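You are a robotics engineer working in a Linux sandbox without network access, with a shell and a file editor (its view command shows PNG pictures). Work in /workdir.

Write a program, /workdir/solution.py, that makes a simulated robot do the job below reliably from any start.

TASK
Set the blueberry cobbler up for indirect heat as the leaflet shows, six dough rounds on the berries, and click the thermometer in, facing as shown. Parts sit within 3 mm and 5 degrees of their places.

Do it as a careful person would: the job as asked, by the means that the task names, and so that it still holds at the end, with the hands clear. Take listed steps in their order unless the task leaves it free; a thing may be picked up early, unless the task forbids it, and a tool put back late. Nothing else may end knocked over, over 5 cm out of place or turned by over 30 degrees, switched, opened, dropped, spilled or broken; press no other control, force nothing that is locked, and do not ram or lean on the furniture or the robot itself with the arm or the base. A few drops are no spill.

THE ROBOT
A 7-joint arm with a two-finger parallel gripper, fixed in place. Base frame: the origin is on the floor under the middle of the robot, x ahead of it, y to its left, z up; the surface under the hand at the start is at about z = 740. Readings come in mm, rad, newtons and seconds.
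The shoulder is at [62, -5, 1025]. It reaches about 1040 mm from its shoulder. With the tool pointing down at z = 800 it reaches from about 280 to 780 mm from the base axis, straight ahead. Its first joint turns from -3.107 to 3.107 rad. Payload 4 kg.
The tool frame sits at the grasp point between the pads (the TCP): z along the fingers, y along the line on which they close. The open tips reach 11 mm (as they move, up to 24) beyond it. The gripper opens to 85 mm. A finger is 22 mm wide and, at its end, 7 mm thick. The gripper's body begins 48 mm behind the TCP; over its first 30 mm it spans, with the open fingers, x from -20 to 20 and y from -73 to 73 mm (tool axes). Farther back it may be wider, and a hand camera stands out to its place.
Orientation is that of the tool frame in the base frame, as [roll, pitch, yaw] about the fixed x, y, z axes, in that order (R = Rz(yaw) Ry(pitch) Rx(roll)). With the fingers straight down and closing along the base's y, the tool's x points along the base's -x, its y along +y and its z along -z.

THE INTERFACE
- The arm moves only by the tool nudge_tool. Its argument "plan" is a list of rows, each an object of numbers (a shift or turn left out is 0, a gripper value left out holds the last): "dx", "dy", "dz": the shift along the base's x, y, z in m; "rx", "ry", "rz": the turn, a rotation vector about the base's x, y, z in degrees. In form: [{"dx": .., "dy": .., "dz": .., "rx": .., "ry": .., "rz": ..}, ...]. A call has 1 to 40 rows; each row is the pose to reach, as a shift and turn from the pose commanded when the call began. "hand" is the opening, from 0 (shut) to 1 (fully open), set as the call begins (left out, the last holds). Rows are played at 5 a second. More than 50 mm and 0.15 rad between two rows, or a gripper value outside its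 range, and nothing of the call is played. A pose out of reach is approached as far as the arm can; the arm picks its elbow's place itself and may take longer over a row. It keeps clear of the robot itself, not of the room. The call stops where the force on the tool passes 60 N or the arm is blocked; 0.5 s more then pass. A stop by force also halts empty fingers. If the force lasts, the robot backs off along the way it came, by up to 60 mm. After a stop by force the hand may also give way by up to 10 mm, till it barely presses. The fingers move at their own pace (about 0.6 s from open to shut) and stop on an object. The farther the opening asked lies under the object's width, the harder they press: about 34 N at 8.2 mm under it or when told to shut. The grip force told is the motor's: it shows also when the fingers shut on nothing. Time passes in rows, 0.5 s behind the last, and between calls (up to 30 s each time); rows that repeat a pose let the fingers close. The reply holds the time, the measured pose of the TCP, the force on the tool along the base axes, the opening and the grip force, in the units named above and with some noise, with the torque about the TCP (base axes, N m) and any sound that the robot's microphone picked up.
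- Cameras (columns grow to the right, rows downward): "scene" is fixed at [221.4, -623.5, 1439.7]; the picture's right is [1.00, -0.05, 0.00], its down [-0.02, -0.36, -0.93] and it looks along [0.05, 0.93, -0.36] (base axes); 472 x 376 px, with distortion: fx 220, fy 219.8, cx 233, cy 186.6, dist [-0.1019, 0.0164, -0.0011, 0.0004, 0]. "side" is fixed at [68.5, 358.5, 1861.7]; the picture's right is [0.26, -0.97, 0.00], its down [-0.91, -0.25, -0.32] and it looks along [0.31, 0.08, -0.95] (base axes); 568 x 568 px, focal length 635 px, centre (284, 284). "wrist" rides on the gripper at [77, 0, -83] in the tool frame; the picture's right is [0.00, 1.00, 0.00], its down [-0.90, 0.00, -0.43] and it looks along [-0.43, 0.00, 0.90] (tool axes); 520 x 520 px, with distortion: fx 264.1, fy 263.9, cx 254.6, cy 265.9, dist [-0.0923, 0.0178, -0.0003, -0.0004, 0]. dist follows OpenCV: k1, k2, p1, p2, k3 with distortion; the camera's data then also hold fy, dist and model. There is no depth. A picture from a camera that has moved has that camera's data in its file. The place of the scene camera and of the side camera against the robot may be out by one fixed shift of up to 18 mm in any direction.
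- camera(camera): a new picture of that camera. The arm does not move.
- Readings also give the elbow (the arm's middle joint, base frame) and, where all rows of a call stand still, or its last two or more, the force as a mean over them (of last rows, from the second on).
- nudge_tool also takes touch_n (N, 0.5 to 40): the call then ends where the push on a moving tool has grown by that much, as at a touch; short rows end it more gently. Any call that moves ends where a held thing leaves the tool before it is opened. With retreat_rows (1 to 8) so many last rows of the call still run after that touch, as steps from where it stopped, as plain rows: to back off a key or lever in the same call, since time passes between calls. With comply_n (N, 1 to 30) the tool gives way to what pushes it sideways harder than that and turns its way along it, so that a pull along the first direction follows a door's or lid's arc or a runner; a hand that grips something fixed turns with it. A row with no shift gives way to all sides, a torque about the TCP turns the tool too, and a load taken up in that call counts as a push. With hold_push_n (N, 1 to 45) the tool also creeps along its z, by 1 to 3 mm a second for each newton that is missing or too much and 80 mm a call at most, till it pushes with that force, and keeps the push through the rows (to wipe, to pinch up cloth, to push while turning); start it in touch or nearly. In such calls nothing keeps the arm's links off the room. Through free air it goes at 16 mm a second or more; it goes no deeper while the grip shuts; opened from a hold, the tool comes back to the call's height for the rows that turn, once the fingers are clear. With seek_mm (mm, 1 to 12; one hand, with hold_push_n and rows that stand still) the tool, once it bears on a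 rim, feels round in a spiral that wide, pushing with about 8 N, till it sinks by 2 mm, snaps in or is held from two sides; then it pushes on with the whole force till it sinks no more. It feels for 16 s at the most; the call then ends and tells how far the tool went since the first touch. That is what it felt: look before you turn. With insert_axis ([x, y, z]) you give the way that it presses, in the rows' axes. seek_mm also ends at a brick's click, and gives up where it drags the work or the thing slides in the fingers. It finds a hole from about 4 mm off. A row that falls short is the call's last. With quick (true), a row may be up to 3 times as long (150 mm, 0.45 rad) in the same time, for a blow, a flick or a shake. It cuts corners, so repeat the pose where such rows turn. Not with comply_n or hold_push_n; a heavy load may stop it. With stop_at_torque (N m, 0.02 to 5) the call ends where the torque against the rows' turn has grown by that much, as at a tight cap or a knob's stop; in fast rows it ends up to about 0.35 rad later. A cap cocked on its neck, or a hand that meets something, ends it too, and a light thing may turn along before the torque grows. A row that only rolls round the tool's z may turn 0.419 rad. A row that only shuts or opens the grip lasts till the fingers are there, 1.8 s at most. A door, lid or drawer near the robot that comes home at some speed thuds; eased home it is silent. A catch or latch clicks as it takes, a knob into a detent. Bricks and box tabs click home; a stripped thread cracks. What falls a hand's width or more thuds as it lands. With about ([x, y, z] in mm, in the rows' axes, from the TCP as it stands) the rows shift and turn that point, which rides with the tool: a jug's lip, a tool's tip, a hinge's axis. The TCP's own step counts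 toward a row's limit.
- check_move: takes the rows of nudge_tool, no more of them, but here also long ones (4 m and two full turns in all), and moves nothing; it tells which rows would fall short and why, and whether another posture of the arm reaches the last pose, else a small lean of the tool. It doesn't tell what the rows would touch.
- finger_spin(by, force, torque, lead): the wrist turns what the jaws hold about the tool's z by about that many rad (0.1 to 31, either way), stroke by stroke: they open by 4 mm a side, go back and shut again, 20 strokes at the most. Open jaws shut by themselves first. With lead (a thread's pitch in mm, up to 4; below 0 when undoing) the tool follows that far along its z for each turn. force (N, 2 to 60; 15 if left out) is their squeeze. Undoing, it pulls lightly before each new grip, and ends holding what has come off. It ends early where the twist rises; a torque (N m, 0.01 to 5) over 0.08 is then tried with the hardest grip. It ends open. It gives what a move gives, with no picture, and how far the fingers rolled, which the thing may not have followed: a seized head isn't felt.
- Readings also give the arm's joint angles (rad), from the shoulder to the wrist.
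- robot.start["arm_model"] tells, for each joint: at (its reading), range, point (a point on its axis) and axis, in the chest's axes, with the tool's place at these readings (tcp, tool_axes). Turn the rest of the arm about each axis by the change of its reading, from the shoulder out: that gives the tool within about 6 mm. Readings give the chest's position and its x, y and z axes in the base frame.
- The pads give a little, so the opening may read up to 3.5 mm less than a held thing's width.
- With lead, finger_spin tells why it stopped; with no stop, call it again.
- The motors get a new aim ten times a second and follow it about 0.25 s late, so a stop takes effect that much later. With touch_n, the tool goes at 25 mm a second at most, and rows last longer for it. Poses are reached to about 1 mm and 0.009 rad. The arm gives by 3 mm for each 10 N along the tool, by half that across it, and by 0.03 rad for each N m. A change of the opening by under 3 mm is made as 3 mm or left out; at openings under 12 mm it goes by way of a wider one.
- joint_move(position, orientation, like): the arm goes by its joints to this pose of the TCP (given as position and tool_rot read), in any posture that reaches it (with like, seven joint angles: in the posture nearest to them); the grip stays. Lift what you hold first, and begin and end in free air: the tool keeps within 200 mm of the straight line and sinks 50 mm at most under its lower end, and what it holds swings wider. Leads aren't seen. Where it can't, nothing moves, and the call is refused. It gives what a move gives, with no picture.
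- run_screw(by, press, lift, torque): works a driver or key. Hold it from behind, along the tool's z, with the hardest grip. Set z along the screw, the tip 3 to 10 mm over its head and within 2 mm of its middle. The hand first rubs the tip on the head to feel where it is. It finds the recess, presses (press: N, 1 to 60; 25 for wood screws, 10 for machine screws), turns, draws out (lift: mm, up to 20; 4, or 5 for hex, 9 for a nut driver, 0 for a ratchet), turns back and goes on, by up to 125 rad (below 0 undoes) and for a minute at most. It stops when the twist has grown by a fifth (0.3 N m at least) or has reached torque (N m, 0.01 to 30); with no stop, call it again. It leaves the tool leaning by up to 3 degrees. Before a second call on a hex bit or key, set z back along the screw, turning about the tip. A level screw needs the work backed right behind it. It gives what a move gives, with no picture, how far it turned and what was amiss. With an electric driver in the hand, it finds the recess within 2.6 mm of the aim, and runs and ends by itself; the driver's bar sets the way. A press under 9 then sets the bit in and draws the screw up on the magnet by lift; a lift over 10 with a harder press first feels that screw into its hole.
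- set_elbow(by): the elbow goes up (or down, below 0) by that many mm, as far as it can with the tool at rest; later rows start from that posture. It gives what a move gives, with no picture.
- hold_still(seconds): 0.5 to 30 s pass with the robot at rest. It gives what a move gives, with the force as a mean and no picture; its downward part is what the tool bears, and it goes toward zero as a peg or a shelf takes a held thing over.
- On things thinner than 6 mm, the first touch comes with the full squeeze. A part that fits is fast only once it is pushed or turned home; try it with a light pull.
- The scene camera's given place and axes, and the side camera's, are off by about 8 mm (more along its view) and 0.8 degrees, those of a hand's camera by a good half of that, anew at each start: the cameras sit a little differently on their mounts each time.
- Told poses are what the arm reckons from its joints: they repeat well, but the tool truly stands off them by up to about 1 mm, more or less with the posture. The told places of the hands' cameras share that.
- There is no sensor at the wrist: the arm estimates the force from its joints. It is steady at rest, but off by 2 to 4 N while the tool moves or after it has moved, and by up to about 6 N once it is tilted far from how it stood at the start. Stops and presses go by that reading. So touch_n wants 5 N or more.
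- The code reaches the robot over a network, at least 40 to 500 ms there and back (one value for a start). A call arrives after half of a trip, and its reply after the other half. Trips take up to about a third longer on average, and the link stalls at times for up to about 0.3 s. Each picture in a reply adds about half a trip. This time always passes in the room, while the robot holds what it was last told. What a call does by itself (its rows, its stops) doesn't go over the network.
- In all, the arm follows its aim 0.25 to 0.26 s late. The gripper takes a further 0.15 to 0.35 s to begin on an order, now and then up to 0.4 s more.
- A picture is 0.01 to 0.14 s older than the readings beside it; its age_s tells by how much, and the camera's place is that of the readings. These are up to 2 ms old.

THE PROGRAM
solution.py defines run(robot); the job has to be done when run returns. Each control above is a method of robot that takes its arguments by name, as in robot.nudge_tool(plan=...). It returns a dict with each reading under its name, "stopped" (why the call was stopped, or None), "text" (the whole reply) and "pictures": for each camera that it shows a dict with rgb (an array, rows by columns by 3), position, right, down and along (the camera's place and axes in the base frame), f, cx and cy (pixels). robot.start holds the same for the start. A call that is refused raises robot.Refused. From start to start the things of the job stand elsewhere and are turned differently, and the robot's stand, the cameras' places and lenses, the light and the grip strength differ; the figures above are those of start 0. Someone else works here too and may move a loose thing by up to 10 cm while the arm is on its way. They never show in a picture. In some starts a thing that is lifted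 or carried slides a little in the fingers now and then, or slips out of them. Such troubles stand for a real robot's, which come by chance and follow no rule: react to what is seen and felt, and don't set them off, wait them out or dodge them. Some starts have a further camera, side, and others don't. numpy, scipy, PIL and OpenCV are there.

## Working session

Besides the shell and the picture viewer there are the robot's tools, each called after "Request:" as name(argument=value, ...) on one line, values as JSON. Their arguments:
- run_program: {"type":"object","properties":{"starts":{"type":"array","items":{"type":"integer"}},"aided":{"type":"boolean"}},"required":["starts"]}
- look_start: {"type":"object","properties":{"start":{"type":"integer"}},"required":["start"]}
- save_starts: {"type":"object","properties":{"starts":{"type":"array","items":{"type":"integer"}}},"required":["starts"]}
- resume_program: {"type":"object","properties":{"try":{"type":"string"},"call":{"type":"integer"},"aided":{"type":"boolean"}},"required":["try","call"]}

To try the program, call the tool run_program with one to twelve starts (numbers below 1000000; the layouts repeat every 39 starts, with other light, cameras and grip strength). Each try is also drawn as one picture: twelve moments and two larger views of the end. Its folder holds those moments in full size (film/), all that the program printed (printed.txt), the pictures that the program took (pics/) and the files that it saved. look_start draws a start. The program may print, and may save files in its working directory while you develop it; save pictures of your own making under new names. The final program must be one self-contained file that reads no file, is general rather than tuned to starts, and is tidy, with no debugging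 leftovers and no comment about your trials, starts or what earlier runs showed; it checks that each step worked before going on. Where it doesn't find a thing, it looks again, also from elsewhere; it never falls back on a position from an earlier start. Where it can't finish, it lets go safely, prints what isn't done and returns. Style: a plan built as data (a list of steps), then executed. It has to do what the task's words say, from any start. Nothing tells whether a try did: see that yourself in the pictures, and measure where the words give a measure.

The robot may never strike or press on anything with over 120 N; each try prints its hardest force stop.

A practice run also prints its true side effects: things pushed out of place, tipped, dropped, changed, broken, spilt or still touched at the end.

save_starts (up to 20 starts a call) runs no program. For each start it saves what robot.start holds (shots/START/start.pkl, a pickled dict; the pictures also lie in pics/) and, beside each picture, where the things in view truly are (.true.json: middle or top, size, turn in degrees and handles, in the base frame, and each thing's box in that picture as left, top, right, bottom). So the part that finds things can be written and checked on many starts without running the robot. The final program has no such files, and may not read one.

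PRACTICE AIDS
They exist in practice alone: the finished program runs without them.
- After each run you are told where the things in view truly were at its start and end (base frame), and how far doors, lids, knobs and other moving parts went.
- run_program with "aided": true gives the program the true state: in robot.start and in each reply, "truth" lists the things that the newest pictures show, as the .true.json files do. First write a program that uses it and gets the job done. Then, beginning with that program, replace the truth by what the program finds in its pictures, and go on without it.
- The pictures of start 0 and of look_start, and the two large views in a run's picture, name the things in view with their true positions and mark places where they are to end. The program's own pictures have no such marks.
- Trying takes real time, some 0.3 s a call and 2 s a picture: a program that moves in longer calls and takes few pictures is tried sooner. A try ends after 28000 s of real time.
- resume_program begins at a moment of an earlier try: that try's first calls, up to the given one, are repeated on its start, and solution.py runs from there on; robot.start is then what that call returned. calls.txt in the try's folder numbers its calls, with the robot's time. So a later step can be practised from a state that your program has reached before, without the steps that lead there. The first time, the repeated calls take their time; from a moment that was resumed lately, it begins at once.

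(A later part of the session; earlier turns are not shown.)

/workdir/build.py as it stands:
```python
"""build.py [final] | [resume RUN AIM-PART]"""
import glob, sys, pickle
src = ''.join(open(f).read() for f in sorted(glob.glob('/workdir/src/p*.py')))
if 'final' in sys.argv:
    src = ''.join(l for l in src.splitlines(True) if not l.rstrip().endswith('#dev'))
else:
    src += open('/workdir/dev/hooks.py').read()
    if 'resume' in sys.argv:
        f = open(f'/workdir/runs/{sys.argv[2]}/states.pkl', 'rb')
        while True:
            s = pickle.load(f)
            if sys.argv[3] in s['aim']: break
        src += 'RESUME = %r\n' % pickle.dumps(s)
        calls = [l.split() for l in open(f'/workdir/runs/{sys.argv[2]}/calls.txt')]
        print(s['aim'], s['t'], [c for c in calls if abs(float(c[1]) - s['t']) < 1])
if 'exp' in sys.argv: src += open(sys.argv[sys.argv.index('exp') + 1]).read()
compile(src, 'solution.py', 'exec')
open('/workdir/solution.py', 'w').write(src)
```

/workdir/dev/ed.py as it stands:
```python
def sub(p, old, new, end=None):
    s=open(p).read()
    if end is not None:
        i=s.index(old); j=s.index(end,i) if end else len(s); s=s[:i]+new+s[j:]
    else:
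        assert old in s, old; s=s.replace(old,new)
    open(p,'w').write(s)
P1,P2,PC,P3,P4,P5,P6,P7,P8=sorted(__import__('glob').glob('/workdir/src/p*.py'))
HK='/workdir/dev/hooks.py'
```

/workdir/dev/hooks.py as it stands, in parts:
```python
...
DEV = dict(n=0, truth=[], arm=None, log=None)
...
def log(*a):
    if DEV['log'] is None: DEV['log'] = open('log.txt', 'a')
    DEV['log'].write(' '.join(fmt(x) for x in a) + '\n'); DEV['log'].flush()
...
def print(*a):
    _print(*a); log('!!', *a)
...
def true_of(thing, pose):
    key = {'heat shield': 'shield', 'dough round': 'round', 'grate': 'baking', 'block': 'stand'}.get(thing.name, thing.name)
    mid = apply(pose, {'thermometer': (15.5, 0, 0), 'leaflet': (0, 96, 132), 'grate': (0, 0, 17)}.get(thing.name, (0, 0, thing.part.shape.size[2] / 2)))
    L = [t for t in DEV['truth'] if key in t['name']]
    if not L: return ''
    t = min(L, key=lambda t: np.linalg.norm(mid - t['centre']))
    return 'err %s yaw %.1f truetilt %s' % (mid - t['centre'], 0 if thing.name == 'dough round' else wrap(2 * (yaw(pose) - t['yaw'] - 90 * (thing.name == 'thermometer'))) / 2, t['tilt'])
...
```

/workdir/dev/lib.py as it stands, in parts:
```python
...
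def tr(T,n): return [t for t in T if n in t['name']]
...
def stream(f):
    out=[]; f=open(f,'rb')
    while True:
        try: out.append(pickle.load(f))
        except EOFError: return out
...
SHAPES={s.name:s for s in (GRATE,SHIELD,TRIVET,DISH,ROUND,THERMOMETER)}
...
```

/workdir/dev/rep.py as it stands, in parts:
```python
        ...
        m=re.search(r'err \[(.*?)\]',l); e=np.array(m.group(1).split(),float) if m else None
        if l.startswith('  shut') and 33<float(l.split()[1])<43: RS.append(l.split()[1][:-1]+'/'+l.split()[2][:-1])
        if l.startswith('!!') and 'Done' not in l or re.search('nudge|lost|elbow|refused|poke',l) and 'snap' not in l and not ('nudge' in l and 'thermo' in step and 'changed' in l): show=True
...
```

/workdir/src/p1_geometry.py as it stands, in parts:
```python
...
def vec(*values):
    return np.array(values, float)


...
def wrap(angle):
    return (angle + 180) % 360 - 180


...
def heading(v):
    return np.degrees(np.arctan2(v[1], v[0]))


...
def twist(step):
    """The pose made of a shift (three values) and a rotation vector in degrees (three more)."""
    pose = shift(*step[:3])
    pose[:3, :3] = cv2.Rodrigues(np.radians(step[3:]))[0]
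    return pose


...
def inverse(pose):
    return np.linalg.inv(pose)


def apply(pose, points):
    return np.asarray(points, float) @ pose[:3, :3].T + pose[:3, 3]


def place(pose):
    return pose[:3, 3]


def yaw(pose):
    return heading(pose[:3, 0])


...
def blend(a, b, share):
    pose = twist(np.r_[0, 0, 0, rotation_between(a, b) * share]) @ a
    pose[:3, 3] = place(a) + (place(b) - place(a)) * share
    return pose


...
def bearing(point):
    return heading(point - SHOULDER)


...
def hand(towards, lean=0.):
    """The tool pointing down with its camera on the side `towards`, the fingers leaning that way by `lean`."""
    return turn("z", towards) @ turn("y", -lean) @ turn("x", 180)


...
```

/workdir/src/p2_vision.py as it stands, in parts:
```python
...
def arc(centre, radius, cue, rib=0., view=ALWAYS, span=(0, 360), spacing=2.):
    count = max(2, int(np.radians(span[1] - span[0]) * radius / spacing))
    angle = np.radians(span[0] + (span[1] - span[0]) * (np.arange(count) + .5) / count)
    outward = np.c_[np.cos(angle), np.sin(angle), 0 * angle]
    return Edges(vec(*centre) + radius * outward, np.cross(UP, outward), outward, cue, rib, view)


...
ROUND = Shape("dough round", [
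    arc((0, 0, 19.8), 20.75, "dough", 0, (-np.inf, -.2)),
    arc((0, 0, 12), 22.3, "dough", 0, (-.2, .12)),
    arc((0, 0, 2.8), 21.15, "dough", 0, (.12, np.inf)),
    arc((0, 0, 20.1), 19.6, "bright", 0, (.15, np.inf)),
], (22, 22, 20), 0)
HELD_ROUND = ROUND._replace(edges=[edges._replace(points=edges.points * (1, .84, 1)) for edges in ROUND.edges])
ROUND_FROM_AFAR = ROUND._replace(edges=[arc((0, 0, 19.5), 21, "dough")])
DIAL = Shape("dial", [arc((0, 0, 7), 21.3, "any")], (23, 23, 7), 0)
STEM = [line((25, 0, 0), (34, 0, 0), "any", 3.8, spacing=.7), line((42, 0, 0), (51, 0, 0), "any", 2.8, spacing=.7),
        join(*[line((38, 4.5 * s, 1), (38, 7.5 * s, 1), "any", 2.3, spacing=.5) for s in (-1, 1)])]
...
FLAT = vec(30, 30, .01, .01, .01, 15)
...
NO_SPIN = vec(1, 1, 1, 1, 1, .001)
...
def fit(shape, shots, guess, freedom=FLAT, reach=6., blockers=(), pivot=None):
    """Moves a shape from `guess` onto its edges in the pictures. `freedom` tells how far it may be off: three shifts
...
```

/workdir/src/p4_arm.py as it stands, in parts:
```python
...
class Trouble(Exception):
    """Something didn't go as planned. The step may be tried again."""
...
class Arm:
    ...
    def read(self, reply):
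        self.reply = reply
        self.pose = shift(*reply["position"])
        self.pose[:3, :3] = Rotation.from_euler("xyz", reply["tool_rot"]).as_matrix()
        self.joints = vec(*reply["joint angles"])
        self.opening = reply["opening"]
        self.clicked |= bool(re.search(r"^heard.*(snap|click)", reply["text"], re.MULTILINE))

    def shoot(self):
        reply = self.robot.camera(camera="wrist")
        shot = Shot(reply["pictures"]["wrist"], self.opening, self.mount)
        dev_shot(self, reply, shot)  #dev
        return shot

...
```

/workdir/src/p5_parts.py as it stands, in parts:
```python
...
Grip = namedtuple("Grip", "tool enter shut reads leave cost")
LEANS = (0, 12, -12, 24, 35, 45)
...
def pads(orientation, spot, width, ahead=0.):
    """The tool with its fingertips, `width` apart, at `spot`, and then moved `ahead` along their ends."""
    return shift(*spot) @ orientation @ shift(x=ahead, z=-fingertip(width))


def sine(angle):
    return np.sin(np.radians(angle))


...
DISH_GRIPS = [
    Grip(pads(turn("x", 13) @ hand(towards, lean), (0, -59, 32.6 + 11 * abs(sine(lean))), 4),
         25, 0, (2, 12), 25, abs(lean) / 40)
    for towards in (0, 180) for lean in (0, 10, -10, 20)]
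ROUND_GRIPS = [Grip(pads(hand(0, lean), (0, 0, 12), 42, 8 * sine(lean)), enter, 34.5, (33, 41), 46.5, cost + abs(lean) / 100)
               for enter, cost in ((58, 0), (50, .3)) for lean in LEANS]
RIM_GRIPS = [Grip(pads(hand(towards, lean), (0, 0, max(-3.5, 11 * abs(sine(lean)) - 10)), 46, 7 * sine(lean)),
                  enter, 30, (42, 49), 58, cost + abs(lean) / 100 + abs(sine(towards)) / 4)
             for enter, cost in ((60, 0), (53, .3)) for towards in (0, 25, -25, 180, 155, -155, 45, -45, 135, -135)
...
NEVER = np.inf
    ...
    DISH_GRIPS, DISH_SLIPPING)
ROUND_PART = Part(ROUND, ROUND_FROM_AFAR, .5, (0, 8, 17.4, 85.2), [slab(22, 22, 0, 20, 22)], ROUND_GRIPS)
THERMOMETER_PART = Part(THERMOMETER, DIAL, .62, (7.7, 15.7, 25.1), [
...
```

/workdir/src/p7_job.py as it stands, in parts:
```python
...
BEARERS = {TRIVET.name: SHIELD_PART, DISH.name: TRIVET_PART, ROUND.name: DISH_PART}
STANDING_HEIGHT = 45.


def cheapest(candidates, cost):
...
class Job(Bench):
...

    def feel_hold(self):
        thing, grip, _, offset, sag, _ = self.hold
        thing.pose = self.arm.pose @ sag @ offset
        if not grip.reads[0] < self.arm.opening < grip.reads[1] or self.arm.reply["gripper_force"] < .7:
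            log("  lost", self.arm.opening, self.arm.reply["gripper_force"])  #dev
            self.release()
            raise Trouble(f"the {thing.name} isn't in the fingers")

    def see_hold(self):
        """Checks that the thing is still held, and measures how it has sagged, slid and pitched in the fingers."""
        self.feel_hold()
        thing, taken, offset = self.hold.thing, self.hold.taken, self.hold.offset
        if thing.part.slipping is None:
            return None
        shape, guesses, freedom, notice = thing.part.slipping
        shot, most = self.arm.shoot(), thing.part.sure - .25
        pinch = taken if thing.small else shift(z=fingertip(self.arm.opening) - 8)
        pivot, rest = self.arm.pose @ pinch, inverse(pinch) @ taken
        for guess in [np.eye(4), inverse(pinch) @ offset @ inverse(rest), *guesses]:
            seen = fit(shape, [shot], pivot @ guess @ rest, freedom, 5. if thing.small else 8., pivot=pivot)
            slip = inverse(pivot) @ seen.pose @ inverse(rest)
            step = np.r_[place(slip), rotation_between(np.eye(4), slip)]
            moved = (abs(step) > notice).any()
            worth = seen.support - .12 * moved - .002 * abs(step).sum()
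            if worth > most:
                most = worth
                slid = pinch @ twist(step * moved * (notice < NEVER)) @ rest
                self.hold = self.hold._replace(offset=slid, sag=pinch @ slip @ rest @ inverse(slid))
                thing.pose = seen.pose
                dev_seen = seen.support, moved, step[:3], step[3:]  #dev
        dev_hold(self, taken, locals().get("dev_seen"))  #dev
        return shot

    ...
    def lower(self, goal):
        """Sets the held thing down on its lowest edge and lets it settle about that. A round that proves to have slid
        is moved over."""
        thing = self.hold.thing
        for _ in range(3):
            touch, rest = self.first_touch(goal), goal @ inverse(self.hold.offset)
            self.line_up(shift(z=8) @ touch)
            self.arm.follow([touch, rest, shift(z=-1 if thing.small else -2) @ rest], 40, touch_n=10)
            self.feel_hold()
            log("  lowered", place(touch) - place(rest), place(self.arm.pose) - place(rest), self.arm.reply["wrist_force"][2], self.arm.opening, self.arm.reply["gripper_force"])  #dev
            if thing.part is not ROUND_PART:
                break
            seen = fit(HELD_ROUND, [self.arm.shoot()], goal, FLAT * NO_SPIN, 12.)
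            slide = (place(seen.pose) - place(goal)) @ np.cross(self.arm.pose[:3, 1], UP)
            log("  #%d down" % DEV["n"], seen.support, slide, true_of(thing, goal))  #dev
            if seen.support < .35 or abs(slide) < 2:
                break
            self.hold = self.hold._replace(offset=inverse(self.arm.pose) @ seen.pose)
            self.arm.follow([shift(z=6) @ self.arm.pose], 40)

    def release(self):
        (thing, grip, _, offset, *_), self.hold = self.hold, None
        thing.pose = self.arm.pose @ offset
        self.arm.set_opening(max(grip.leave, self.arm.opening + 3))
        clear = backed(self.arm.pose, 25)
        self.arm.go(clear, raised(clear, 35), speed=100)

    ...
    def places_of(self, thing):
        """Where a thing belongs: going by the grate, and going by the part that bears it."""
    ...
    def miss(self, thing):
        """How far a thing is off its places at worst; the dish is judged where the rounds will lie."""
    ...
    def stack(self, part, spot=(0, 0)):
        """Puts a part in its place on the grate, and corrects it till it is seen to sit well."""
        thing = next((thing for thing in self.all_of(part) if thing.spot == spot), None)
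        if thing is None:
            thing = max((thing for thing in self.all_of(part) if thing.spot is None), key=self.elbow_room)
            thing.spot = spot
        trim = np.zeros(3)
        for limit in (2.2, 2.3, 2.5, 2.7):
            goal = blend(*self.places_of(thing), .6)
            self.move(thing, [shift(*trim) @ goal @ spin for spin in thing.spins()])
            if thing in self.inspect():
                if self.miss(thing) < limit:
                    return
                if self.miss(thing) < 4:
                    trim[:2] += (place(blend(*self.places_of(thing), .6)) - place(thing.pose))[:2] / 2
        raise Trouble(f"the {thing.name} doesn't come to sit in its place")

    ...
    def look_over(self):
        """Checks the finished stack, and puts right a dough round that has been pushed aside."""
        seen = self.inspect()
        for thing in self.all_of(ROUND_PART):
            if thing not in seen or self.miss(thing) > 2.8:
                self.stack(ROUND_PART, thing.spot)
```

```bash
cd /workdir; cat > /tmp/e.py <<'EOF'
exec(open('/workdir/dev/ed.py').read())
sub(P2,'HELD_ROUND = ','''HELD_ROUND = ROUND._replace(edges=[
    arc((0, 0, z), radius, cue, span=(side - 45, side + 45), spacing=1.)
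    for z, radius, cue, side in ((20.1, 19.9, "bright", 0), (2.8, 21.5, "any", 0), (19.8, 20.5, "any", 180))])
''',end='ROUND_FROM_AFAR')
sub(P5,'ROUND_GRIPS = ','''ROUND_GRIPS = [Grip(pads(hand(0, lean), (0, 0, 12), 42, 8 * sine(lean)),
                    enter, 41.5, (33, 46), 46.5, cost + abs(lean) / 100)
               for enter, cost in ((58, 0), (50, .3)) for lean in LEANS]
''',end='RIM_GRIPS')
sub(P7,'''    def feel_hold(self):''','''    def feel_hold(self):
        thing, grip, _, offset, sag, _ = self.hold
        thing.pose = self.arm.pose @ sag @ offset
        if not grip.reads[0] < self.arm.opening < grip.reads[1]:
            self.give_up_hold()

    def give_up_hold(self):
        name = self.hold.thing.name
        log("  lost", self.arm.opening, self.arm.reply["gripper_force"])  #dev
        self.release()
        raise Trouble(f"the {name} isn't in the fingers")

    def see_round(self, pose):
        """Fits the held round from this pose on. Its grip is too light always to be felt."""
        seen = fit(HELD_ROUND, [self.arm.shoot()], pose, vec(5, 1, .01, .01, .01, .001), 12.)
        log("  #%d round" % DEV["n"], seen.support, self.arm.opening, self.arm.reply["gripper_force"], true_of(self.hold.thing, pose))  #dev
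        if seen.support < .27 and self.arm.reply["gripper_force"] < FELT:
            self.give_up_hold()
        return seen

''',end='    def see_hold')
sub(P7,'''        if thing.part.slipping is None:
            return None
''','''        if thing.part is ROUND_PART:
            if self.arm.reply["gripper_force"] < FELT:
                self.see_round(thing.pose)
            return None
''')
sub(P7,'''            seen = fit(HELD_ROUND, [self.arm.shoot()], goal, FLAT * NO_SPIN, 12.)
''','''            seen = self.see_round(goal)
''')
sub(P7,'''            log("  #%d down" % DEV["n"], seen.support, slide, true_of(thing, goal))  #dev
''','''            log("  #%d down" % DEV["n"], seen.support, slide)  #dev
''')
sub(P7,'''STANDING_HEIGHT = 45.
''','''STANDING_HEIGHT = 45.
FELT = .6
''')
EOF
python3 /tmp/e.py
cat > dev/t35.py <<'EOF'
exec(open('/workdir/dev/lib.py').read())
import collections
ALL=collections.defaultdict(list)
for d in sorted(sum((glob.glob('/workdir/runs/'+p+'*') for p in sys.argv[1:]),[])):
    if not os.path.exists(d+'/holds.pkl'): continue
    D={x['n']:x for x in stream(d+'/shots.pkl')}
    for h in stream(d+'/holds.pkl'):
        if h['name'] not in ('dish','trivet','heat shield') or 'seen' not in h: continue
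        s=D[h['n']]; L=tr(s['truth'],h['name'].split()[-1])
        if not L or L[0]['tilt']>3: continue
        t=L[0]; hz=SHAPES[h['name']].size[2]/2
        e=apply(inverse(h['expected']),t['centre'])-(0,0,hz); e2=apply(inverse(h['seen']),t['centre'])-(0,0,hz)
        a=wrap(2*(t['yaw']-yaw(h['expected'])))/2; a2=wrap(2*(t['yaw']-yaw(h['seen'])))/2
        ALL[h['name']].append((*e,a,*e2,a2))
        if h['name']=='dish': print(d[14:],h['n'],'kin',e.round(1),round(a,1),'seen',e2.round(1),round(a2,1),'y dir vs radial',round(wrap(heading(h['expected'][:3,1])-bearing(place(h['expected'])))),t['tilt'])
for k,v in ALL.items(): v=np.array(v); print(k,len(v),'mean',v.mean(0),'sd',v.std(0))
EOF
python3 dev/t35.py 031
```

```text
031_start11 31 kin [-0.8  0.8  1.3] -0.0 seen [-0.3  1.5  0.4] -0.2 y dir vs radial -39 1
031_start11 32 kin [-0.9  0.   0.5] 0.2 seen [0.2 0.7 0.2] -0.1 y dir vs radial -50 1
031_start12 22 kin [0.7 0.5 2.5] -0.2 seen [1.2 0.8 1.7] -0.5 y dir vs radial 152 1
031_start12 23 kin [1.6 0.8 2.8] 0.3 seen [0.5 1.  1.2] 0.2 y dir vs radial -44 1
031_start12 27 kin [-0.9  0.5  1.4] -0.4 seen [0.  0.4 0.4] -0.5 y dir vs radial -43 1
031_start12 28 kin [-0.6  0.9  1.7] 0.1 seen [1.1 0.7 1. ] -0.1 y dir vs radial -44 1
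031_start12 32 kin [-2.   0.4  1.4] 0.1 seen [0.3 0.5 1.2] -0.2 y dir vs radial -44 1
031_start12 33 kin [-1.4  1.1  1.4] 0.6 seen [1.2 1.4 0.6] 0.5 y dir vs radial -43 1
031_start13 28 kin [0.2 0.5 2. ] 0.4 seen [0.6 0.7 1.5] 0.3 y dir vs radial 149 0
031_start13 29 kin [0.1 0.4 0.8] 0.4 seen [-0.2  0.6  0.7] 0.4 y dir vs radial -50 0
031_start5 22 kin [ 0.2  1.7 -0.2] 0.2 seen [ 1.   1.8 -0.6] 0.2 y dir vs radial 158 1
031_start5 23 kin [ 0.1  0.2 -0.7] 0.4 seen [ 0.9  0.4 -1. ] -0.1 y dir vs radial -43 1
031_start9 23 kin [-0.9  1.   1.6] 0.0 seen [0.3 1.  1. ] -0.3 y dir vs radial 159 1
031_start9 24 kin [-0.3  0.7  1.9] -0.3 seen [0.9 0.8 1.8] -0.9 y dir vs radial -31 1
031_start9 28 kin [0.7 0.9 0.5] 0.1 seen [0.9 1.5 0.7] -0.1 y dir vs radial -31 1
031_start9 29 kin [0.6 0.6 0.6] 0.1 seen [2.1 0.7 1.3] -0.6 y dir vs radial -31 1
heat shield 27 mean [-0.52  0.25 -1.35 -0.17 -0.08  0.08  0.07  0.15] sd [0.66 0.53 0.86 0.32 0.89 0.62 0.87 0.24]
trivet 10 mean [-0.01  0.5  -0.98 -0.05 -0.12  0.77 -0.41 -0.22] sd [0.45 0.67 2.86 0.46 0.75 0.52 2.58 0.66]
dish 16 mean [-0.21  0.68  1.21  0.13  0.67  0.9   0.75 -0.13] sd [0.89 0.37 0.9  0.26 0.59 0.41 0.74 0.38]
```

```bash
cd /workdir; cat > /tmp/e.py <<'EOF'
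exec(open('/workdir/dev/ed.py').read())
sub(P5,'(0, -59, 32.6','(0, -59.7, 32.6')
sub(P7,'''                slid = pinch @ twist(step * moved''','''                lasting = step * (notice < NEVER if moved else vec(0 if thing.small else .5, 0, 0, 0, 0, 0))
                slid, hanging = (pinch @ twist(np.r_[lasting[:3], turns[3:]]) @ rest for turns in (lasting, step))
                self.hold = self.hold._replace(offset=slid, sag=hanging @ inverse(slid))
''',end='                thing.pose = seen.pose')
s=open(P7).read(); s=s.replace('blend(*self.places_of(thing), .6)','blend(*self.places_of(thing), .5)'); open(P7,'w').write(s)
sub(P7,'for limit in (2.2, 2.3, 2.5, 2.7):','for limit in (1.8, 2, 2.3, 2.6) if thing.small else (2.2, 2.3, 2.5, 2.7):')
sub(P7,'self.miss(thing) > 2.8','self.miss(thing) > 2.6')
EOF
python3 /tmp/e.py; python3 build.py
```

```text
(no output)
```

Request:
run_program(starts=[6,8,10,9,13,4,7,14], aided=true)

```text
start 6: the program ran to its end; ended at 618 s after 344 calls; force stops 0; side effects: none; picture: runs/033_start6/film.png
truly, at the start (base frame, mm): iron baking grate middle [612.0, -138.0, 757.0], turned -135.0 degrees; heat shield middle [770.0, 66.0, 750.0], turned -44.0 degrees; wire trivet middle [510.0, -484.0, 755.0], turned 133.0 degrees; blueberry dish middle [249.0, -244.0, 766.0], turned -144.0 degrees; dough round middle [562.0, 117.0, 756.0], turned -41.0 degrees; dough round middle [478.0, 54.0, 758.0], turned 49.0 degrees; dough round middle [413.0, 16.0, 758.0], turned -99.0 degrees; dough round middle [576.0, 26.0, 758.0], turned -71.0 degrees; dough round middle [517.0, -22.0, 758.0], turned -48.0 degrees; dough round middle [478.0, -73.0, 758.0], turned 24.0 degrees; grate thermometer middle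 [766.0, 267.0, 748.0], turned 38.0 degrees; floured board middle [494.0, 6.0, 744.0], turned -140.0 degrees; wooden block middle [644.0, 184.0, 751.0], turned -135.0 degrees
truly, at the end (base frame, mm): iron baking grate middle [612.0, -138.0, 757.0], turned -135.0 degrees; heat shield middle [621.0, -127.0, 767.0], turned 45.0 degrees; wire trivet middle [621.0, -128.0, 776.0], turned -135.0 degrees; blueberry dish middle [621.0, -127.0, 817.0], turned 45.0 degrees; dough round middle [602.0, -108.0, 835.0], turned -100.0 degrees; dough round middle [561.0, -147.0, 835.0], turned 86.0 degrees; dough round middle [641.0, -68.0, 835.0], turned -106.0 degrees; dough round middle [641.0, -147.0, 835.0], turned -102.0 degrees; dough round middle [602.0, -187.0, 835.0], turned -48.0 degrees; dough round middle [680.0, -108.0, 835.0], turned 17.0 degrees; grate thermometer middle [465.0, -175.0, 798.0], turned -135.0 degrees; floured board middle [493.0, 6.0, 744.0], turned -140.0 degrees; leaflet middle [792.0, -303.0, 873.0], turned -127.0 degrees; wooden block middle [644.0, 184.0, 751.0], turned -135.0 degrees
Trouble with the thermometer clicked in, facing the front: the thermometer doesn't click in.
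Done.

start 8: the program ran to its end; ended at 727 s after 370 calls; force stops 0; side effects: none; picture: runs/033_start8/film.png
truly, at the start (base frame, mm): iron baking grate middle [545.0, 455.0, 757.0], turned -91.0 degrees; heat shield middle [528.0, 754.0, 750.0], turned -171.0 degrees; wire trivet middle [583.0, 100.0, 755.0], turned -72.0 degrees; blueberry dish middle [368.0, 150.0, 766.0], turned -87.0 degrees; dough round middle [311.0, 513.0, 758.0], turned -142.0 degrees; dough round middle [397.0, 416.0, 758.0], turned 27.0 degrees; dough round middle [307.0, 330.0, 758.0], turned 75.0 degrees; dough round middle [398.0, 495.0, 758.0], turned -20.0 degrees; dough round middle [325.0, 814.0, 750.0], turned 112.0 degrees; dough round middle [401.0, 344.0, 758.0], turned 26.0 degrees; grate thermometer middle [381.0, 551.0, 753.0], turned -175.0 degrees; floured board middle [362.0, 419.0, 744.0], turned -89.0 degrees; wooden block middle [325.0, 685.0, 751.0], turned -90.0 degrees
truly, at the end (base frame, mm): iron baking grate middle [545.0, 455.0, 757.0], turned -91.0 degrees; heat shield middle [544.0, 469.0, 767.0], turned -91.0 degrees; wire trivet middle [545.0, 469.0, 776.0], turned -92.0 degrees; blueberry dish middle [544.0, 470.0, 817.0], turned 88.0 degrees; dough round middle [515.0, 413.0, 835.0], turned 112.0 degrees; dough round middle [573.0, 468.0, 835.0], turned -11.0 degrees; dough round middle [519.0, 525.0, 835.0], turned -63.0 degrees; dough round middle [570.0, 413.0, 835.0], turned -66.0 degrees; dough round middle [515.0, 471.0, 835.0], turned 43.0 degrees; dough round middle [574.0, 526.0, 835.0], turned 62.0 degrees; grate thermometer middle [464.0, 326.0, 798.0], turned -91.0 degrees; floured board middle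 [362.0, 419.0, 744.0], turned -89.0 degrees; wooden block middle [325.0, 685.0, 751.0], turned -90.0 degrees; leaflet middle [803.0, 478.0, 873.0], turned -98.0 degrees
Trouble with the trivet in the shield: the trivet isn't where it was.
Done.

start 10: the program ran to its end; ended at 563 s after 305 calls; force stops 0; side effects: none; picture: runs/033_start10/film.png
truly, at the start (base frame, mm): iron baking grate middle [530.0, 435.0, 757.0], turned -90.0 degrees; heat shield middle [565.0, 739.0, 750.0], turned 14.0 degrees; wire trivet middle [550.0, 143.0, 755.0], turned -90.0 degrees; blueberry dish middle [383.0, 81.0, 766.0], turned 85.0 degrees; dough round middle [290.0, 376.0, 758.0], turned -76.0 degrees; dough round middle [348.0, 764.0, 750.0], turned 37.0 degrees; dough round middle [279.0, 294.0, 754.0], turned 154.0 degrees; dough round middle [381.0, 497.0, 758.0], turned -103.0 degrees; dough round middle [372.0, 600.0, 750.0], turned 10.0 degrees; dough round middle [371.0, 353.0, 758.0], turned 26.0 degrees; grate thermometer middle [242.0, 680.0, 747.0], turned 81.0 degrees; floured board middle [333.0, 429.0, 744.0], turned -89.0 degrees
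truly, at the end (base frame, mm): iron baking grate middle [530.0, 435.0, 757.0], turned -90.0 degrees; heat shield middle [530.0, 449.0, 767.0], turned 90.0 degrees; wire trivet middle [533.0, 450.0, 776.0], turned -90.0 degrees; blueberry dish middle [529.0, 450.0, 817.0], turned -90.0 degrees; dough round middle [501.0, 393.0, 835.0], turned -90.0 degrees; dough round middle [558.0, 394.0, 835.0], turned -99.0 degrees; dough round middle [503.0, 449.0, 835.0], turned -93.0 degrees; dough round middle [558.0, 504.0, 835.0], turned -118.0 degrees; dough round middle [558.0, 450.0, 835.0], turned -43.0 degrees; dough round middle [502.0, 505.0, 835.0], turned 64.0 degrees; grate thermometer middle [452.0, 304.0, 798.0], turned -90.0 degrees; floured board middle [333.0, 429.0, 744.0], turned -89.0 degrees; leaflet middle [765.0, 395.0, 873.0], turned -83.0 degrees; wooden block middle [325.0, 685.0, 751.0], turned -90.0 degrees
Done.

start 9: the program ran to its end; ended at 521 s after 274 calls; force stops 0; side effects: none; picture: runs/033_start9/film.png
truly, at the start (base frame, mm): iron baking grate middle [587.0, 384.0, 757.0], turned -85.0 degrees; heat shield middle [603.0, 690.0, 750.0], turned 84.0 degrees; wire trivet middle [651.0, 12.0, 755.0], turned -95.0 degrees; blueberry dish middle [442.0, 42.0, 766.0], turned 75.0 degrees; dough round middle [405.0, 568.0, 750.0], turned 140.0 degrees; dough round middle [356.0, 405.0, 758.0], turned -67.0 degrees; dough round middle [324.0, 322.0, 757.0], turned 13.0 degrees; dough round middle [430.0, 481.0, 758.0], turned -21.0 degrees; dough round middle [430.0, 405.0, 758.0], turned 2.0 degrees; dough round middle [420.0, 238.0, 750.0], turned -30.0 degrees; grate thermometer middle [503.0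, 732.0, 748.0], turned -19.0 degrees; gas valve middle [445.0, -200.0, 764.0], turned -90.0 degrees; gas valve middle [515.0, -200.0, 764.0], turned -73.0 degrees; gas valve middle [585.0, -200.0, 764.0], turned -56.0 degrees; sealing washer middle [457.0, -285.0, 762.0], turned -90.0 degrees; sealing washer middle [515.0, -285.0, 762.0], turned -90.0 degrees
truly, at the end (base frame, mm): iron baking grate middle [587.0, 384.0, 757.0], turned -84.0 degrees; heat shield middle [587.0, 399.0, 767.0], turned 95.0 degrees; wire trivet middle [586.0, 399.0, 776.0], turned -85.0 degrees; blueberry dish middle [585.0, 399.0, 817.0], turned -85.0 degrees; dough round middle [562.0, 340.0, 835.0], turned 130.0 degrees; dough round middle [608.0, 457.0, 835.0], turned -39.0 degrees; dough round middle [552.0, 451.0, 835.0], turned 39.0 degrees; dough round middle [612.0, 401.0, 835.0], turned -53.0 degrees; dough round middle [619.0, 345.0, 835.0], turned -1.0 degrees; dough round middle [558.0, 396.0, 835.0], turned -45.0 degrees; grate thermometer middle [522.0, 246.0, 798.0], turned -84.0 degrees; floured board middle [393.0, 405.0, 744.0], turned -90.0 degrees; leaflet middle [849.0, 407.0, 873.0], turned -86.0 degrees; wooden block middle [374.0, 683.0, 751.0], turned -82.0 degrees
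Done.

start 13: the program ran to its end; ended at 597 s after 337 calls; force stops 0; side effects: none; picture: runs/033_start13/film.png
truly, at the start (base frame, mm): iron baking grate middle [539.0, -450.0, 757.0], turned 177.0 degrees; heat shield middle [845.0, -406.0, 750.0], turned 99.0 degrees; wire trivet middle [148.0, -507.0, 755.0], turned -112.0 degrees; blueberry dish middle [201.0, -260.0, 766.0], turned 178.0 degrees; dough round middle [646.0, -198.0, 758.0], turned -60.0 degrees; dough round middle [626.0, -276.0, 758.0], turned 67.0 degrees; dough round middle [542.0, -170.0, 756.0], turned 73.0 degrees; dough round middle [378.0, -268.0, 750.0], turned 96.0 degrees; dough round middle [716.0, -199.0, 750.0], turned -81.0 degrees; dough round middle [555.0, -279.0, 758.0], turned -157.0 degrees; grate thermometer middle [876.0, -224.0, 748.0], turned -117.0 degrees; gas valve middle [-50.0, -435.0, 764.0], turned -146.0 degrees; gas valve middle [-50.0, -365.0, 764.0], turned -163.0 degrees; gas valve middle [-50.0, -295.0, 764.0], turned 180.0 degrees
truly, at the end (base frame, mm): iron baking grate middle [539.0, -450.0, 757.0], turned 177.0 degrees; heat shield middle [554.0, -450.0, 767.0], turned 177.0 degrees; wire trivet middle [553.0, -452.0, 776.0], turned 177.0 degrees; blueberry dish middle [552.0, -451.0, 817.0], turned -3.0 degrees; dough round middle [498.0, -420.0, 835.0], turned -86.0 degrees; dough round middle [551.0, -477.0, 835.0], turned 11.0 degrees; dough round middle [553.0, -423.0, 835.0], turned 77.0 degrees; dough round middle [609.0, -425.0, 835.0], turned 91.0 degrees; dough round middle [495.0, -477.0, 835.0], turned -114.0 degrees; dough round middle [607.0, -482.0, 835.0], turned -174.0 degrees; grate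 thermometer middle [411.0, -367.0, 798.0], turned 177.0 degrees; floured board middle [555.0, -243.0, 744.0], turned -180.0 degrees; leaflet middle [524.0, -711.0, 873.0], turned -176.0 degrees; wooden block middle [785.0, -225.0, 751.0], turned -180.0 degrees
Done.

start 4: the program ran to its end; ended at 516 s after 294 calls; force stops 0; side effects: none; picture: runs/033_start4/film.png
truly, at the start (base frame, mm): iron baking grate middle [691.0, 158.0, 757.0], turned -91.0 degrees; heat shield middle [659.0, 466.0, 750.0], turned 96.0 degrees; wire trivet middle [792.0, -160.0, 755.0], turned -102.0 degrees; blueberry dish middle [488.0, -134.0, 766.0], turned -94.0 degrees; dough round middle [451.0, 314.0, 758.0], turned 25.0 degrees; dough round middle [425.0, 232.0, 757.0], turned 168.0 degrees; dough round middle [438.0, 86.0, 757.0], turned 72.0 degrees; dough round middle [511.0, 71.0, 754.0], turned 156.0 degrees; dough round middle [530.0, 205.0, 758.0], turned 2.0 degrees; dough round middle [443.0, 160.0, 758.0], turned 16.0 degrees; grate thermometer middle [456.0, 552.0, 748.0], turned -92.0 degrees; wooden block middle [475.0, 435.0, 751.0], turned -90.0 degrees
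truly, at the end (base frame, mm): iron baking grate middle [691.0, 158.0, 757.0], turned -91.0 degrees; heat shield middle [692.0, 173.0, 767.0], turned 89.0 degrees; wire trivet middle [691.0, 173.0, 776.0], turned -91.0 degrees; blueberry dish middle [691.0, 173.0, 817.0], turned 89.0 degrees; dough round middle [664.0, 229.0, 835.0], turned 24.0 degrees; dough round middle [664.0, 118.0, 835.0], turned 62.0 degrees; dough round middle [721.0, 228.0, 835.0], turned -169.0 degrees; dough round middle [719.0, 172.0, 835.0], turned 170.0 degrees; dough round middle [663.0, 173.0, 835.0], turned -14.0 degrees; dough round middle [719.0, 117.0, 835.0], turned 30.0 degrees; grate thermometer middle [610.0, 30.0, 798.0], turned -92.0 degrees; floured board middle [493.0, 205.0, 744.0], turned -90.0 degrees; leaflet middle [928.0, 212.0, 873.0], turned -84.0 degrees; wooden block middle [475.0, 435.0, 751.0], turned -90.0 degrees
Trouble with the trivet in the shield: the fingers met something on the way to the trivet.
Done.

start 7: the program ran to its end; ended at 643 s after 365 calls; force stops 0; side effects: none; picture: runs/033_start7/film.png
truly, at the start (base frame, mm): iron baking grate middle [385.0, -430.0, 757.0], turned -180.0 degrees; heat shield middle [653.0, -387.0, 750.0], turned -89.0 degrees; wire trivet middle [40.0, -568.0, 755.0], turned 59.0 degrees; blueberry dish middle [56.0, -242.0, 766.0], turned 178.0 degrees; dough round middle [458.0, -185.0, 758.0], turned -151.0 degrees; dough round middle [764.0, -229.0, 750.0], turned -87.0 degrees; dough round middle [300.0, -179.0, 756.0], turned 105.0 degrees; dough round middle [498.0, -285.0, 758.0], turned -149.0 degrees; dough round middle [406.0, -286.0, 758.0], turned -87.0 degrees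; dough round middle [312.0, -255.0, 758.0], turned -63.0 degrees; grate thermometer middle [573.0, -197.0, 748.0], turned -174.0 degrees; floured board middle [405.0, -249.0, 744.0], turned -179.0 degrees; wooden block middle [635.0, -225.0, 751.0], turned -180.0 degrees
truly, at the end (base frame, mm): iron baking grate middle [385.0, -430.0, 757.0], turned -180.0 degrees; heat shield middle [399.0, -430.0, 767.0], turned 180.0 degrees; wire trivet middle [398.0, -430.0, 776.0], turned 0.0 degrees; blueberry dish middle [399.0, -430.0, 817.0], turned 180.0 degrees; dough round middle [455.0, -402.0, 835.0], turned -166.0 degrees; dough round middle [398.0, -403.0, 835.0], turned -133.0 degrees; dough round middle [342.0, -402.0, 835.0], turned 103.0 degrees; dough round middle [454.0, -460.0, 835.0], turned 125.0 degrees; dough round middle [343.0, -458.0, 835.0], turned -86.0 degrees; dough round middle [398.0, -459.0, 835.0], turned -94.0 degrees; grate thermometer middle [254.0, -353.0, 798.0], turned -180.0 degrees; floured board middle [405.0, -249.0, 744.0], turned -179.0 degrees; leaflet middle [409.0, -682.0, 873.0], turned -173.0 degrees; wooden block middle [635.0, -225.0, 751.0], turned -180.0 degrees
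Trouble with the heat shield on the grate: the heat shield isn't where it was.
Trouble with the front right dough round: the dough round isn't to be found.
Trouble with the back right dough round: the dough round isn't to be found.
Done.

start 14: the program ran to its end; ended at 722 s after 414 calls; force stops 0; side effects: none; picture: runs/033_start14/film.png
truly, at the start (base frame, mm): iron baking grate middle [357.0, -444.0, 757.0], turned 177.0 degrees; heat shield middle [692.0, -422.0, 750.0], turned -73.0 degrees; wire trivet middle [19.0, -502.0, 755.0], turned -71.0 degrees; blueberry dish middle [85.0, -257.0, 766.0], turned 179.0 degrees; dough round middle [517.0, -166.0, 755.0], turned 103.0 degrees; dough round middle [378.0, -184.0, 758.0], turned -75.0 degrees; dough round middle [310.0, -188.0, 758.0], turned 91.0 degrees; dough round middle [525.0, -258.0, 757.0], turned -102.0 degrees; dough round middle [405.0, -280.0, 758.0], turned -88.0 degrees; dough round middle [278.0, -264.0, 755.0], turned 63.0 degrees; grate thermometer middle [773.0, -206.0, 748.0], turned -56.0 degrees; floured board middle [405.0, -243.0, 744.0], turned 180.0 degrees
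truly, at the end (base frame, mm): iron baking grate middle [357.0, -444.0, 757.0], turned 177.0 degrees; heat shield middle [372.0, -444.0, 767.0], turned -3.0 degrees; wire trivet middle [372.0, -444.0, 776.0], turned -3.0 degrees; blueberry dish middle [372.0, -443.0, 817.0], turned 177.0 degrees; dough round middle [373.0, -416.0, 835.0], turned 32.0 degrees; dough round middle [314.0, -469.0, 835.0], turned -101.0 degrees; dough round middle [427.0, -474.0, 835.0], turned 80.0 degrees; dough round middle [430.0, -418.0, 835.0], turned -137.0 degrees; dough round middle [317.0, -413.0, 835.0], turned -42.0 degrees; dough round middle [370.0, -471.0, 835.0], turned 5.0 degrees; grate thermometer middle [231.0, -359.0, 798.0], turned 177.0 degrees; floured board middle [405.0, -243.0, 744.0], turned 180.0 degrees; leaflet middle [370.0, -708.0, 873.0], turned -176.0 degrees; wooden block middle [692.0, -227.0, 751.0], turned -173.0 degrees
Trouble with the front left dough round: the dough round isn't where it was.
Done.
```

```bash
cd /workdir; sed -i "s/33<float(l.split()\[1\])<43/33<float(l.split()[1])<44/" dev/rep.py; python3 dev/rep.py 033
```

```text
##### 033_start10 == None t 563.20
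dish on the trivet t  #24 sits dish (0 0) 0.96 miss 2.50 [ 0.3 -1.4] err [0.7 0.  1.1] yaw -0.4 truetilt 0
dish on the trivet t  #27 hold (0.79 True [ 1.6 -0.9  3.9] [-2.  -0.3  0.2]) 3.60 36.50 err [ 0.6  0.3 -2.9] yaw 0.1 truetilt 1
dish on the trivet t  #28 hold (0.70 True [ 1.4 -0.8  4.1] [-2.1 -0.   0.1]) 3.60 36.00 err [ 1.   0.8 -2.4] yaw 0.2 truetilt 1
back middle dough rou nudge 332.40 stopped in row 3: the held thing left the tool; th ()  (0.55 0.20) (1.10 0.10 1.60) 45.60 3.10
back right dough roun nudge 404.40 stopped in row 3: the held thing left the tool; th ()  (0.17 0.06) (0.40 -2.50 1.50) 42.30 3.50
back right dough roun #58 down 0.60 -1.85
thermometer clicked i tip [-0.4  1.6 -8.3] 1.49
  snap 0.20 -5.70 10.50) 14.00 39.6
  rounds 40.9/1.5 42.0/1.2 42.0/0.6 41.7/1.1 42.0/1.1 41.7/1.0
  END shi 0.0 z767 a0 | tri 3.2 z776 a0 | dis 1.4 z817 a0 | rou 1.0 z835 | rou 1.0 z835 | rou 1.0 z835 | rou 1.0 z835 | rou 1.0 z835 | rou 0.0 z835 | the 0.5 z798 a0
##### 033_start13 == None t 596.30
heat shield on the gr #19 hold (0.93 False [-2.6  0.6 -2.4] [-1.   1.3 -0.2]) 3.20 28.40 err [-3.2 -1.4 -0.5] yaw -0.2 truetilt 1
front middle dough ro nudge 209.40 stopped in row 3: the held thing left the tool; th ()  (0.62 0.00) (0.30 -1.00 0.30) 42.90 0.10
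front middle dough ro #34 down 0.58 2.09
front left dough roun #40 down 0.40 -2.45
front left dough roun #42 sits dough round (-56 -28) 0.86 miss 2.54 [-2.1 -1.4] err [-0.  -0.6  0.3] yaw 0.0 truetilt 0
front left dough roun nudge 313.00 stopped in row 3: the held thing left the tool; th ()  (0.52 0.11) (-0.10 0.50 -0.20) 41.60 0.10
front left dough roun #47 down 0.50 -2.07
back middle dough rou nudge 396.20 stopped in row 3: the held thing left the tool; th ()  (0.71 0.00) (-0.90 -0.20 0.40) 42.90 0.00
thermometer clicked i tip [-0.  -1.1 -8.5] 0.85
  snap -1.90 5.00 11.00) 14.10 32.6
  rounds 41.9/1.1 41.9/1.2 41.9/1.1 40.8/1.2 39.7/2.4 41.9/1.2 40.8/1.3 40.8/1.7
  END shi 1.3 z767 a0 | tri 1.3 z776 a0 | dis 1.0 z817 a0 | rou 0.5 z835 | rou 1.8 z835 | rou 1.5 z835 | rou 1.5 z835 | rou 1.4 z835 | rou 0.6 z835 | the 2.5 z798 a0
##### 033_start14 == None t 721.30
trivet in the shield  #19 near trivet [  18.6 -499.6  739.3] tilt 0.0 err [-0.4  2.4 -0.7] yaw -0.3 truetilt 0
front middle dough ro nudge 192.40 stopped in row 3: the held thing left the tool; th ()  (0.94 0.11) (-1.00 -0.50 -2.10) 42.00 0.70
front left dough roun !! Trouble with the front left dough round: the dough round isn't where it was.
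front left dough roun #47 down 0.51 -2.54
front left dough roun #49 sits dough round (-56 -28) 0.91 miss 2.42 [-2.2  1. ] err [-0.9  1.9 -0.5] yaw 0.0 truetilt 0
front right dough rou nudge 366.60 stopped in row 3: the held thing left the tool; th ()  (0.30 0.11) (-0.50 0.70 -2.80) 42.50 0.00
front right dough rou grip dough round lean 0 (0.30 1.69)
front right dough rou nudge 411.30 stopped in row 3: the held thing left the tool; th ()  (0.28 0.44) (-3.30 -0.90 -0.30) 41.50 1.20
back middle dough rou nudge 481.30 stopped in row 3: the held thing left the tool; th ()  (0.89 0.32) (-1.00 -0.90 -0.80) 42.00 1.60
back left dough round nudge 517.90 stopped in row 3: the held thing left the tool; th ()  (0.24 0.00) (-0.90 -1.00 -2.30) 42.50 0.20
back right dough roun grip dough round lean 0 (0.30 1.88)
back right dough roun nudge 590.20 stopped in row 3: the held thing left the tool; th ()  (0.50 0.16) (-1.50 -0.70 -2.40) 42.00 0.10
thermometer clicked i tip [-0.6  1.5 -8.4] 1.68
  snap -4.30 0.10 8.00) 13.90 35.8
  rounds 42.5/0.8 42.0/1.7 41.3/2.0 41.3/2.0 42.5/0.6 41.5/1.0 40.3/2.1 42.0/1.4 42.5/0.5 41.5/1.2 42.5/0.6
  END shi 1.3 z767 a0 | tri 1.3 z776 a0 | dis 2.0 z817 a0 | rou 0.9 z835 | rou 0.9 z835 | rou 2.3 z835 | rou 2.4 z835 | rou 1.0 z835 | rou 1.8 z835 | the 0.4 z798 a0
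##### 033_start4 == None t 515.90
trivet in the shield  nudge 93.00 stopped in row 8: the force on the tool changed by ()  (9.14 0.76) (0.20 0.50 1.60) 54.90 0.10
trivet in the shield  !! Trouble with the trivet in the shield: the fingers met something on the way to the trivet.
trivet in the shield  #21 hold (0.88 True [0.1 1.  4.2] [ 0.6 -0.2  0.2]) 48.00 33.60 err [-0.1 -0.7  0.2] yaw -0.4 truetilt 0
dish on the trivet t  #27 sits dish (0 0) 0.85 miss 2.22 [-0.7 -2.1] err [-0.  -0.8 -0.5] yaw -0.3 truetilt 0
front right dough rou nudge 288.50 stopped in row 3: the held thing left the tool; th ()  (0.99 0.00) (1.80 2.30 1.30) 42.30 0.80
front right dough rou #46 down 0.66 2.20
back middle dough rou #53 sits dough round (56 -28) 0.75 miss 2.33 [2.3 0.4] err [-0.4 -0.8 -0.5] yaw 0.0 truetilt 0
back left dough round nudge 369.20 stopped in row 3: the held thing left the tool; th ()  (0.41 0.13) (0.90 0.90 0.90) 42.00 0.20
thermometer clicked i tip [ 0.2 -0.7 -8.2] 0.85
  snap -3.30 0.80 9.30) 14.10 33.7
  rounds 41.1/2.3 41.1/2.1 42.3/0.6 42.0/1.6 42.0/1.2 41.7/1.0
  END shi 1.3 z767 a0 | tri 1.0 z776 a0 | dis 1.0 z817 a0 | rou 0.6 z835 | rou 2.3 z835 | rou 0.9 z835 | rou 0.5 z835 | rou 0.6 z835 | rou 1.7 z835 | the 1.3 z798 a-1
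##### 033_start6 == None t 617.30
front middle dough ro nudge 202.30 stopped in row 3: the held thing left the tool; th ()  (0.62 0.40) (2.00 -1.20 -1.00) 43.20 3.40
front left dough roun nudge 237.70 stopped in row 3: the held thing left the tool; th ()  (0.51 0.11) (2.00 -0.80 2.70) 42.90 4.60
back middle dough rou nudge 312.80 stopped in row 3: the held thing left the tool; th ()  (0.45 0.57) (1.40 0.50 0.80) 41.60 1.10
back right dough roun nudge 384.90 stopped in row 3: the held thing left the tool; th ()  (0.24 0.47) (1.60 -0.30 1.80) 42.90 4.20
thermometer clicked i tip [ 0.2  0.8 -5.4] 1.19
thermometer clicked i tip [ 0.3 -0.1 -5.2] 0.69
thermometer clicked i tip [-0.2  0.2 -7.8] 2.88
thermometer clicked i !! Trouble with the thermometer clicked in, facing the front: the thermometer doesn't click in.
  snap -2.00 0.10 20.00) 14.00 37.7
  rounds 42.1/1.2 42.1/1.7 42.1/0.7 41.6/1.1 42.1/0.6 42.1/1.2
  END shi 1.4 z767 a0 | tri 0.9 z776 a0 | dis 1.4 z817 a0 | rou 0.3 z835 | rou 1.8 z835 | rou 1.0 z835 | rou 1.1 z835 | rou 0.5 z835 | rou 1.3 z835 | the 0.4 z798 a0
##### 033_start7 == None t 642.90
heat shield on the gr !! Trouble with the heat shield on the grate: the heat shield isn't where it was.
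front middle dough ro nudge 215.10 stopped in row 3: the held thing left the tool; th ()  (0.42 0.00) (3.20 -0.50 0.70) 42.50 0.90
front right dough rou !! Trouble with the front right dough round: the dough round isn't to be found.
front right dough rou nudge 348.90 stopped in row 3: the held thing left the tool; th ()  (0.33 0.33) (2.50 1.70 0.90) 42.10 0.80
back middle dough rou nudge 376.70 stopped in row 1: the held thing left the tool; th ()  (214.32 29.40) (3.20 1.40 1.60) 40.30 2.10
back left dough round grip dough round lean 0 (0.30 1.59)
back left dough round nudge 451.20 stopped in row 3: the held thing left the tool; th ()  (0.78 0.68) (2.30 0.10 1.10) 42.10 1.00
back left dough round grip dough round lean 0 (0.30 1.83)
back left dough round nudge 472.70 stopped in row 3: the held thing left the tool; th ()  (0.28 0.00) (1.50 1.10 2.40) 42.10 0.50
back right dough roun !! Trouble with the back right dough round: the dough round isn't to be found.
back right dough roun nudge 539.90 stopped in row 3: the held thing left the tool; th ()  (0.59 0.34) (0.90 1.30 0.00) 50.80 0.10
thermometer clicked i #97 hold (0.87 True [-0.3 -0.1  0.5] [-0.   0.2  2.8]) 46.10 32.80 err [-0.1  0.3  0.4] yaw -0.2 truetilt 91
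thermometer clicked i #98 hold (0.77 True [ 1.7  0.3 -1.4] [0.  0.8 7.3]) 45.70 32.60 err [-0.7 -1.  -0.2] yaw -80.8 truetilt 5
thermometer clicked i #99 hold (0.78 True [ 2.   0.2 -1.6] [-0.   0.1  7.8]) 45.70 32.80 err [-1.  -1.  -0.3] yaw 33.7 truetilt 0
thermometer clicked i tip [-0.2  0.4 -9.6] 0.75
  snap 2.70 4.20 15.20) 14.00 32.8
  rounds 42.5/0.9 41.8/1.6 42.1/1.1 40.3/2.5 42.1/1.5 42.1/1.3 42.1/0.9 42.5/1.3
  END shi 0.0 z767 a0 | tri 1.0 z776 a0 | dis 0.0 z817 a0 | rou 0.0 z835 | rou 1.4 z835 | rou 1.0 z835 | rou 2.2 z835 | rou 0.0 z835 | rou 1.4 z835 | the 1.1 z798 a0
##### 033_start8 == None t 726.80
heat shield on the gr #12 hold (0.87 True [ 4.3  0.1 -0.9] [-1.5 -0.8 -0.4]) 3.20 24.80 err [ 2.1 -1.3  2.6] yaw -0.2 truetilt 1
heat shield on the gr #13 hold (0.93 False [-0.3  0.  -1.6] [-1.6 -0.  -0.1]) 3.20 24.60 err [ 1.  -3.2  2.1] yaw -0.1 truetilt 2
trivet in the shield  !! Trouble with the trivet in the shield: the trivet isn't where it was.
dish on the trivet t  #27 sits dish (0 0) 0.88 miss 2.57 [-1.4 -2.1] err [-0.1 -1.2  0.4] yaw -0.3 truetilt 0
front middle dough ro nudge 245.30 stopped in row 3: the held thing left the tool; th ()  (0.42 0.38) (0.60 0.50 -0.30) 49.30 2.10
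front middle dough ro #37 sits dough round (0 -28) 0.72 miss 2.58 [ 0.8 -1.6] err [-1.1 -1.6  0.4] yaw 0.0 truetilt 0
front left dough roun nudge 322.80 stopped in row 3: the held thing left the tool; th ()  (0.30 0.11) (-1.10 0.80 -0.90) 42.30 0.30
front left dough roun grip dough round lean 35 (0.35 1.62)
front left dough roun nudge 380.40 stopped in row 3: the held thing left the tool; th ()  (0.36 0.53) (1.40 0.60 -1.10) 41.50 1.10
front left dough roun #52 down 0.47 -2.46
back middle dough rou nudge 460.60 stopped in row 3: the held thing left the tool; th ()  (0.10 0.12) (0.10 0.40 -0.10) 42.30 0.60
back left dough round nudge 502.00 stopped in row 3: the held thing left the tool; th ()  (0.65 0.47) (-1.30 -0.90 0.00) 42.30 0.30
thermometer clicked i tip [ 1.5 -0.3 -8.3] 0.05
  snap -3.50 -2.70 13.30) 13.90 28.7
last look over the co #92 sits dough round (0 -28) 0.71 miss 2.48 [-2.3  0.9] err [-1.  -1.2  0.4] yaw 0.0 truetilt 0
  rounds 41.5/1.2 42.0/1.1 42.3/0.8 41.5/0.9 42.0/0.8 42.3/1.2 42.3/0.9 42.0/1.0
  END shi 1.2 z767 a0 | tri 0.2 z776 a-1 | dis 1.6 z817 a-1 | rou 1.4 z835 | rou 0.6 z835 | rou 0.9 z835 | rou 2.3 z835 | rou 2.7 z835 | rou 1.5 z835 | the 0.7 z798 a0
##### 033_start9 == None t 520.10
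heat shield on the gr #14 hold (0.86 False [-1.8  0.1 -0.4] [-2.4 -0.6 -0.7]) 3.60 33.80 err [-2.9  0.2  5.6] yaw 0.8 truetilt 4
heat shield on the gr nudge 86.40 stopped in row 5: the force on the tool changed by ()  (5.18 0.39) (-1.40 -2.80 1.60) 3.20 33.40
front middle dough ro nudge 194.90 stopped in row 3: the held thing left the tool; th ()  (0.14 0.11) (-0.40 -1.60 1.30) 41.60 0.00
back right dough roun nudge 387.10 stopped in row 3: the held thing left the tool; th ()  (0.24 0.13) (-0.10 -0.60 0.50) 42.00 0.20
thermometer clicked i tip [ 0.4  0.3 -6.3] 1.41
thermometer clicked i tip [-0.   0.3 -8.4] 1.77
  snap -5.30 -4.90 16.80) 14.00 37.2
  rounds 41.6/1.1 40.4/1.8 41.6/1.0 42.0/0.8 41.2/1.8 42.0/0.4
  END shi 1.8 z767 a-1 | tri 1.2 z776 a-1 | dis 1.2 z817 a-1 | rou 1.7 z835 | rou 0.7 z835 | rou 0.4 z835 | rou 1.4 z835 | rou 0.3 z835 | rou 1.1 z835 | the 1.1 z798 a0
```

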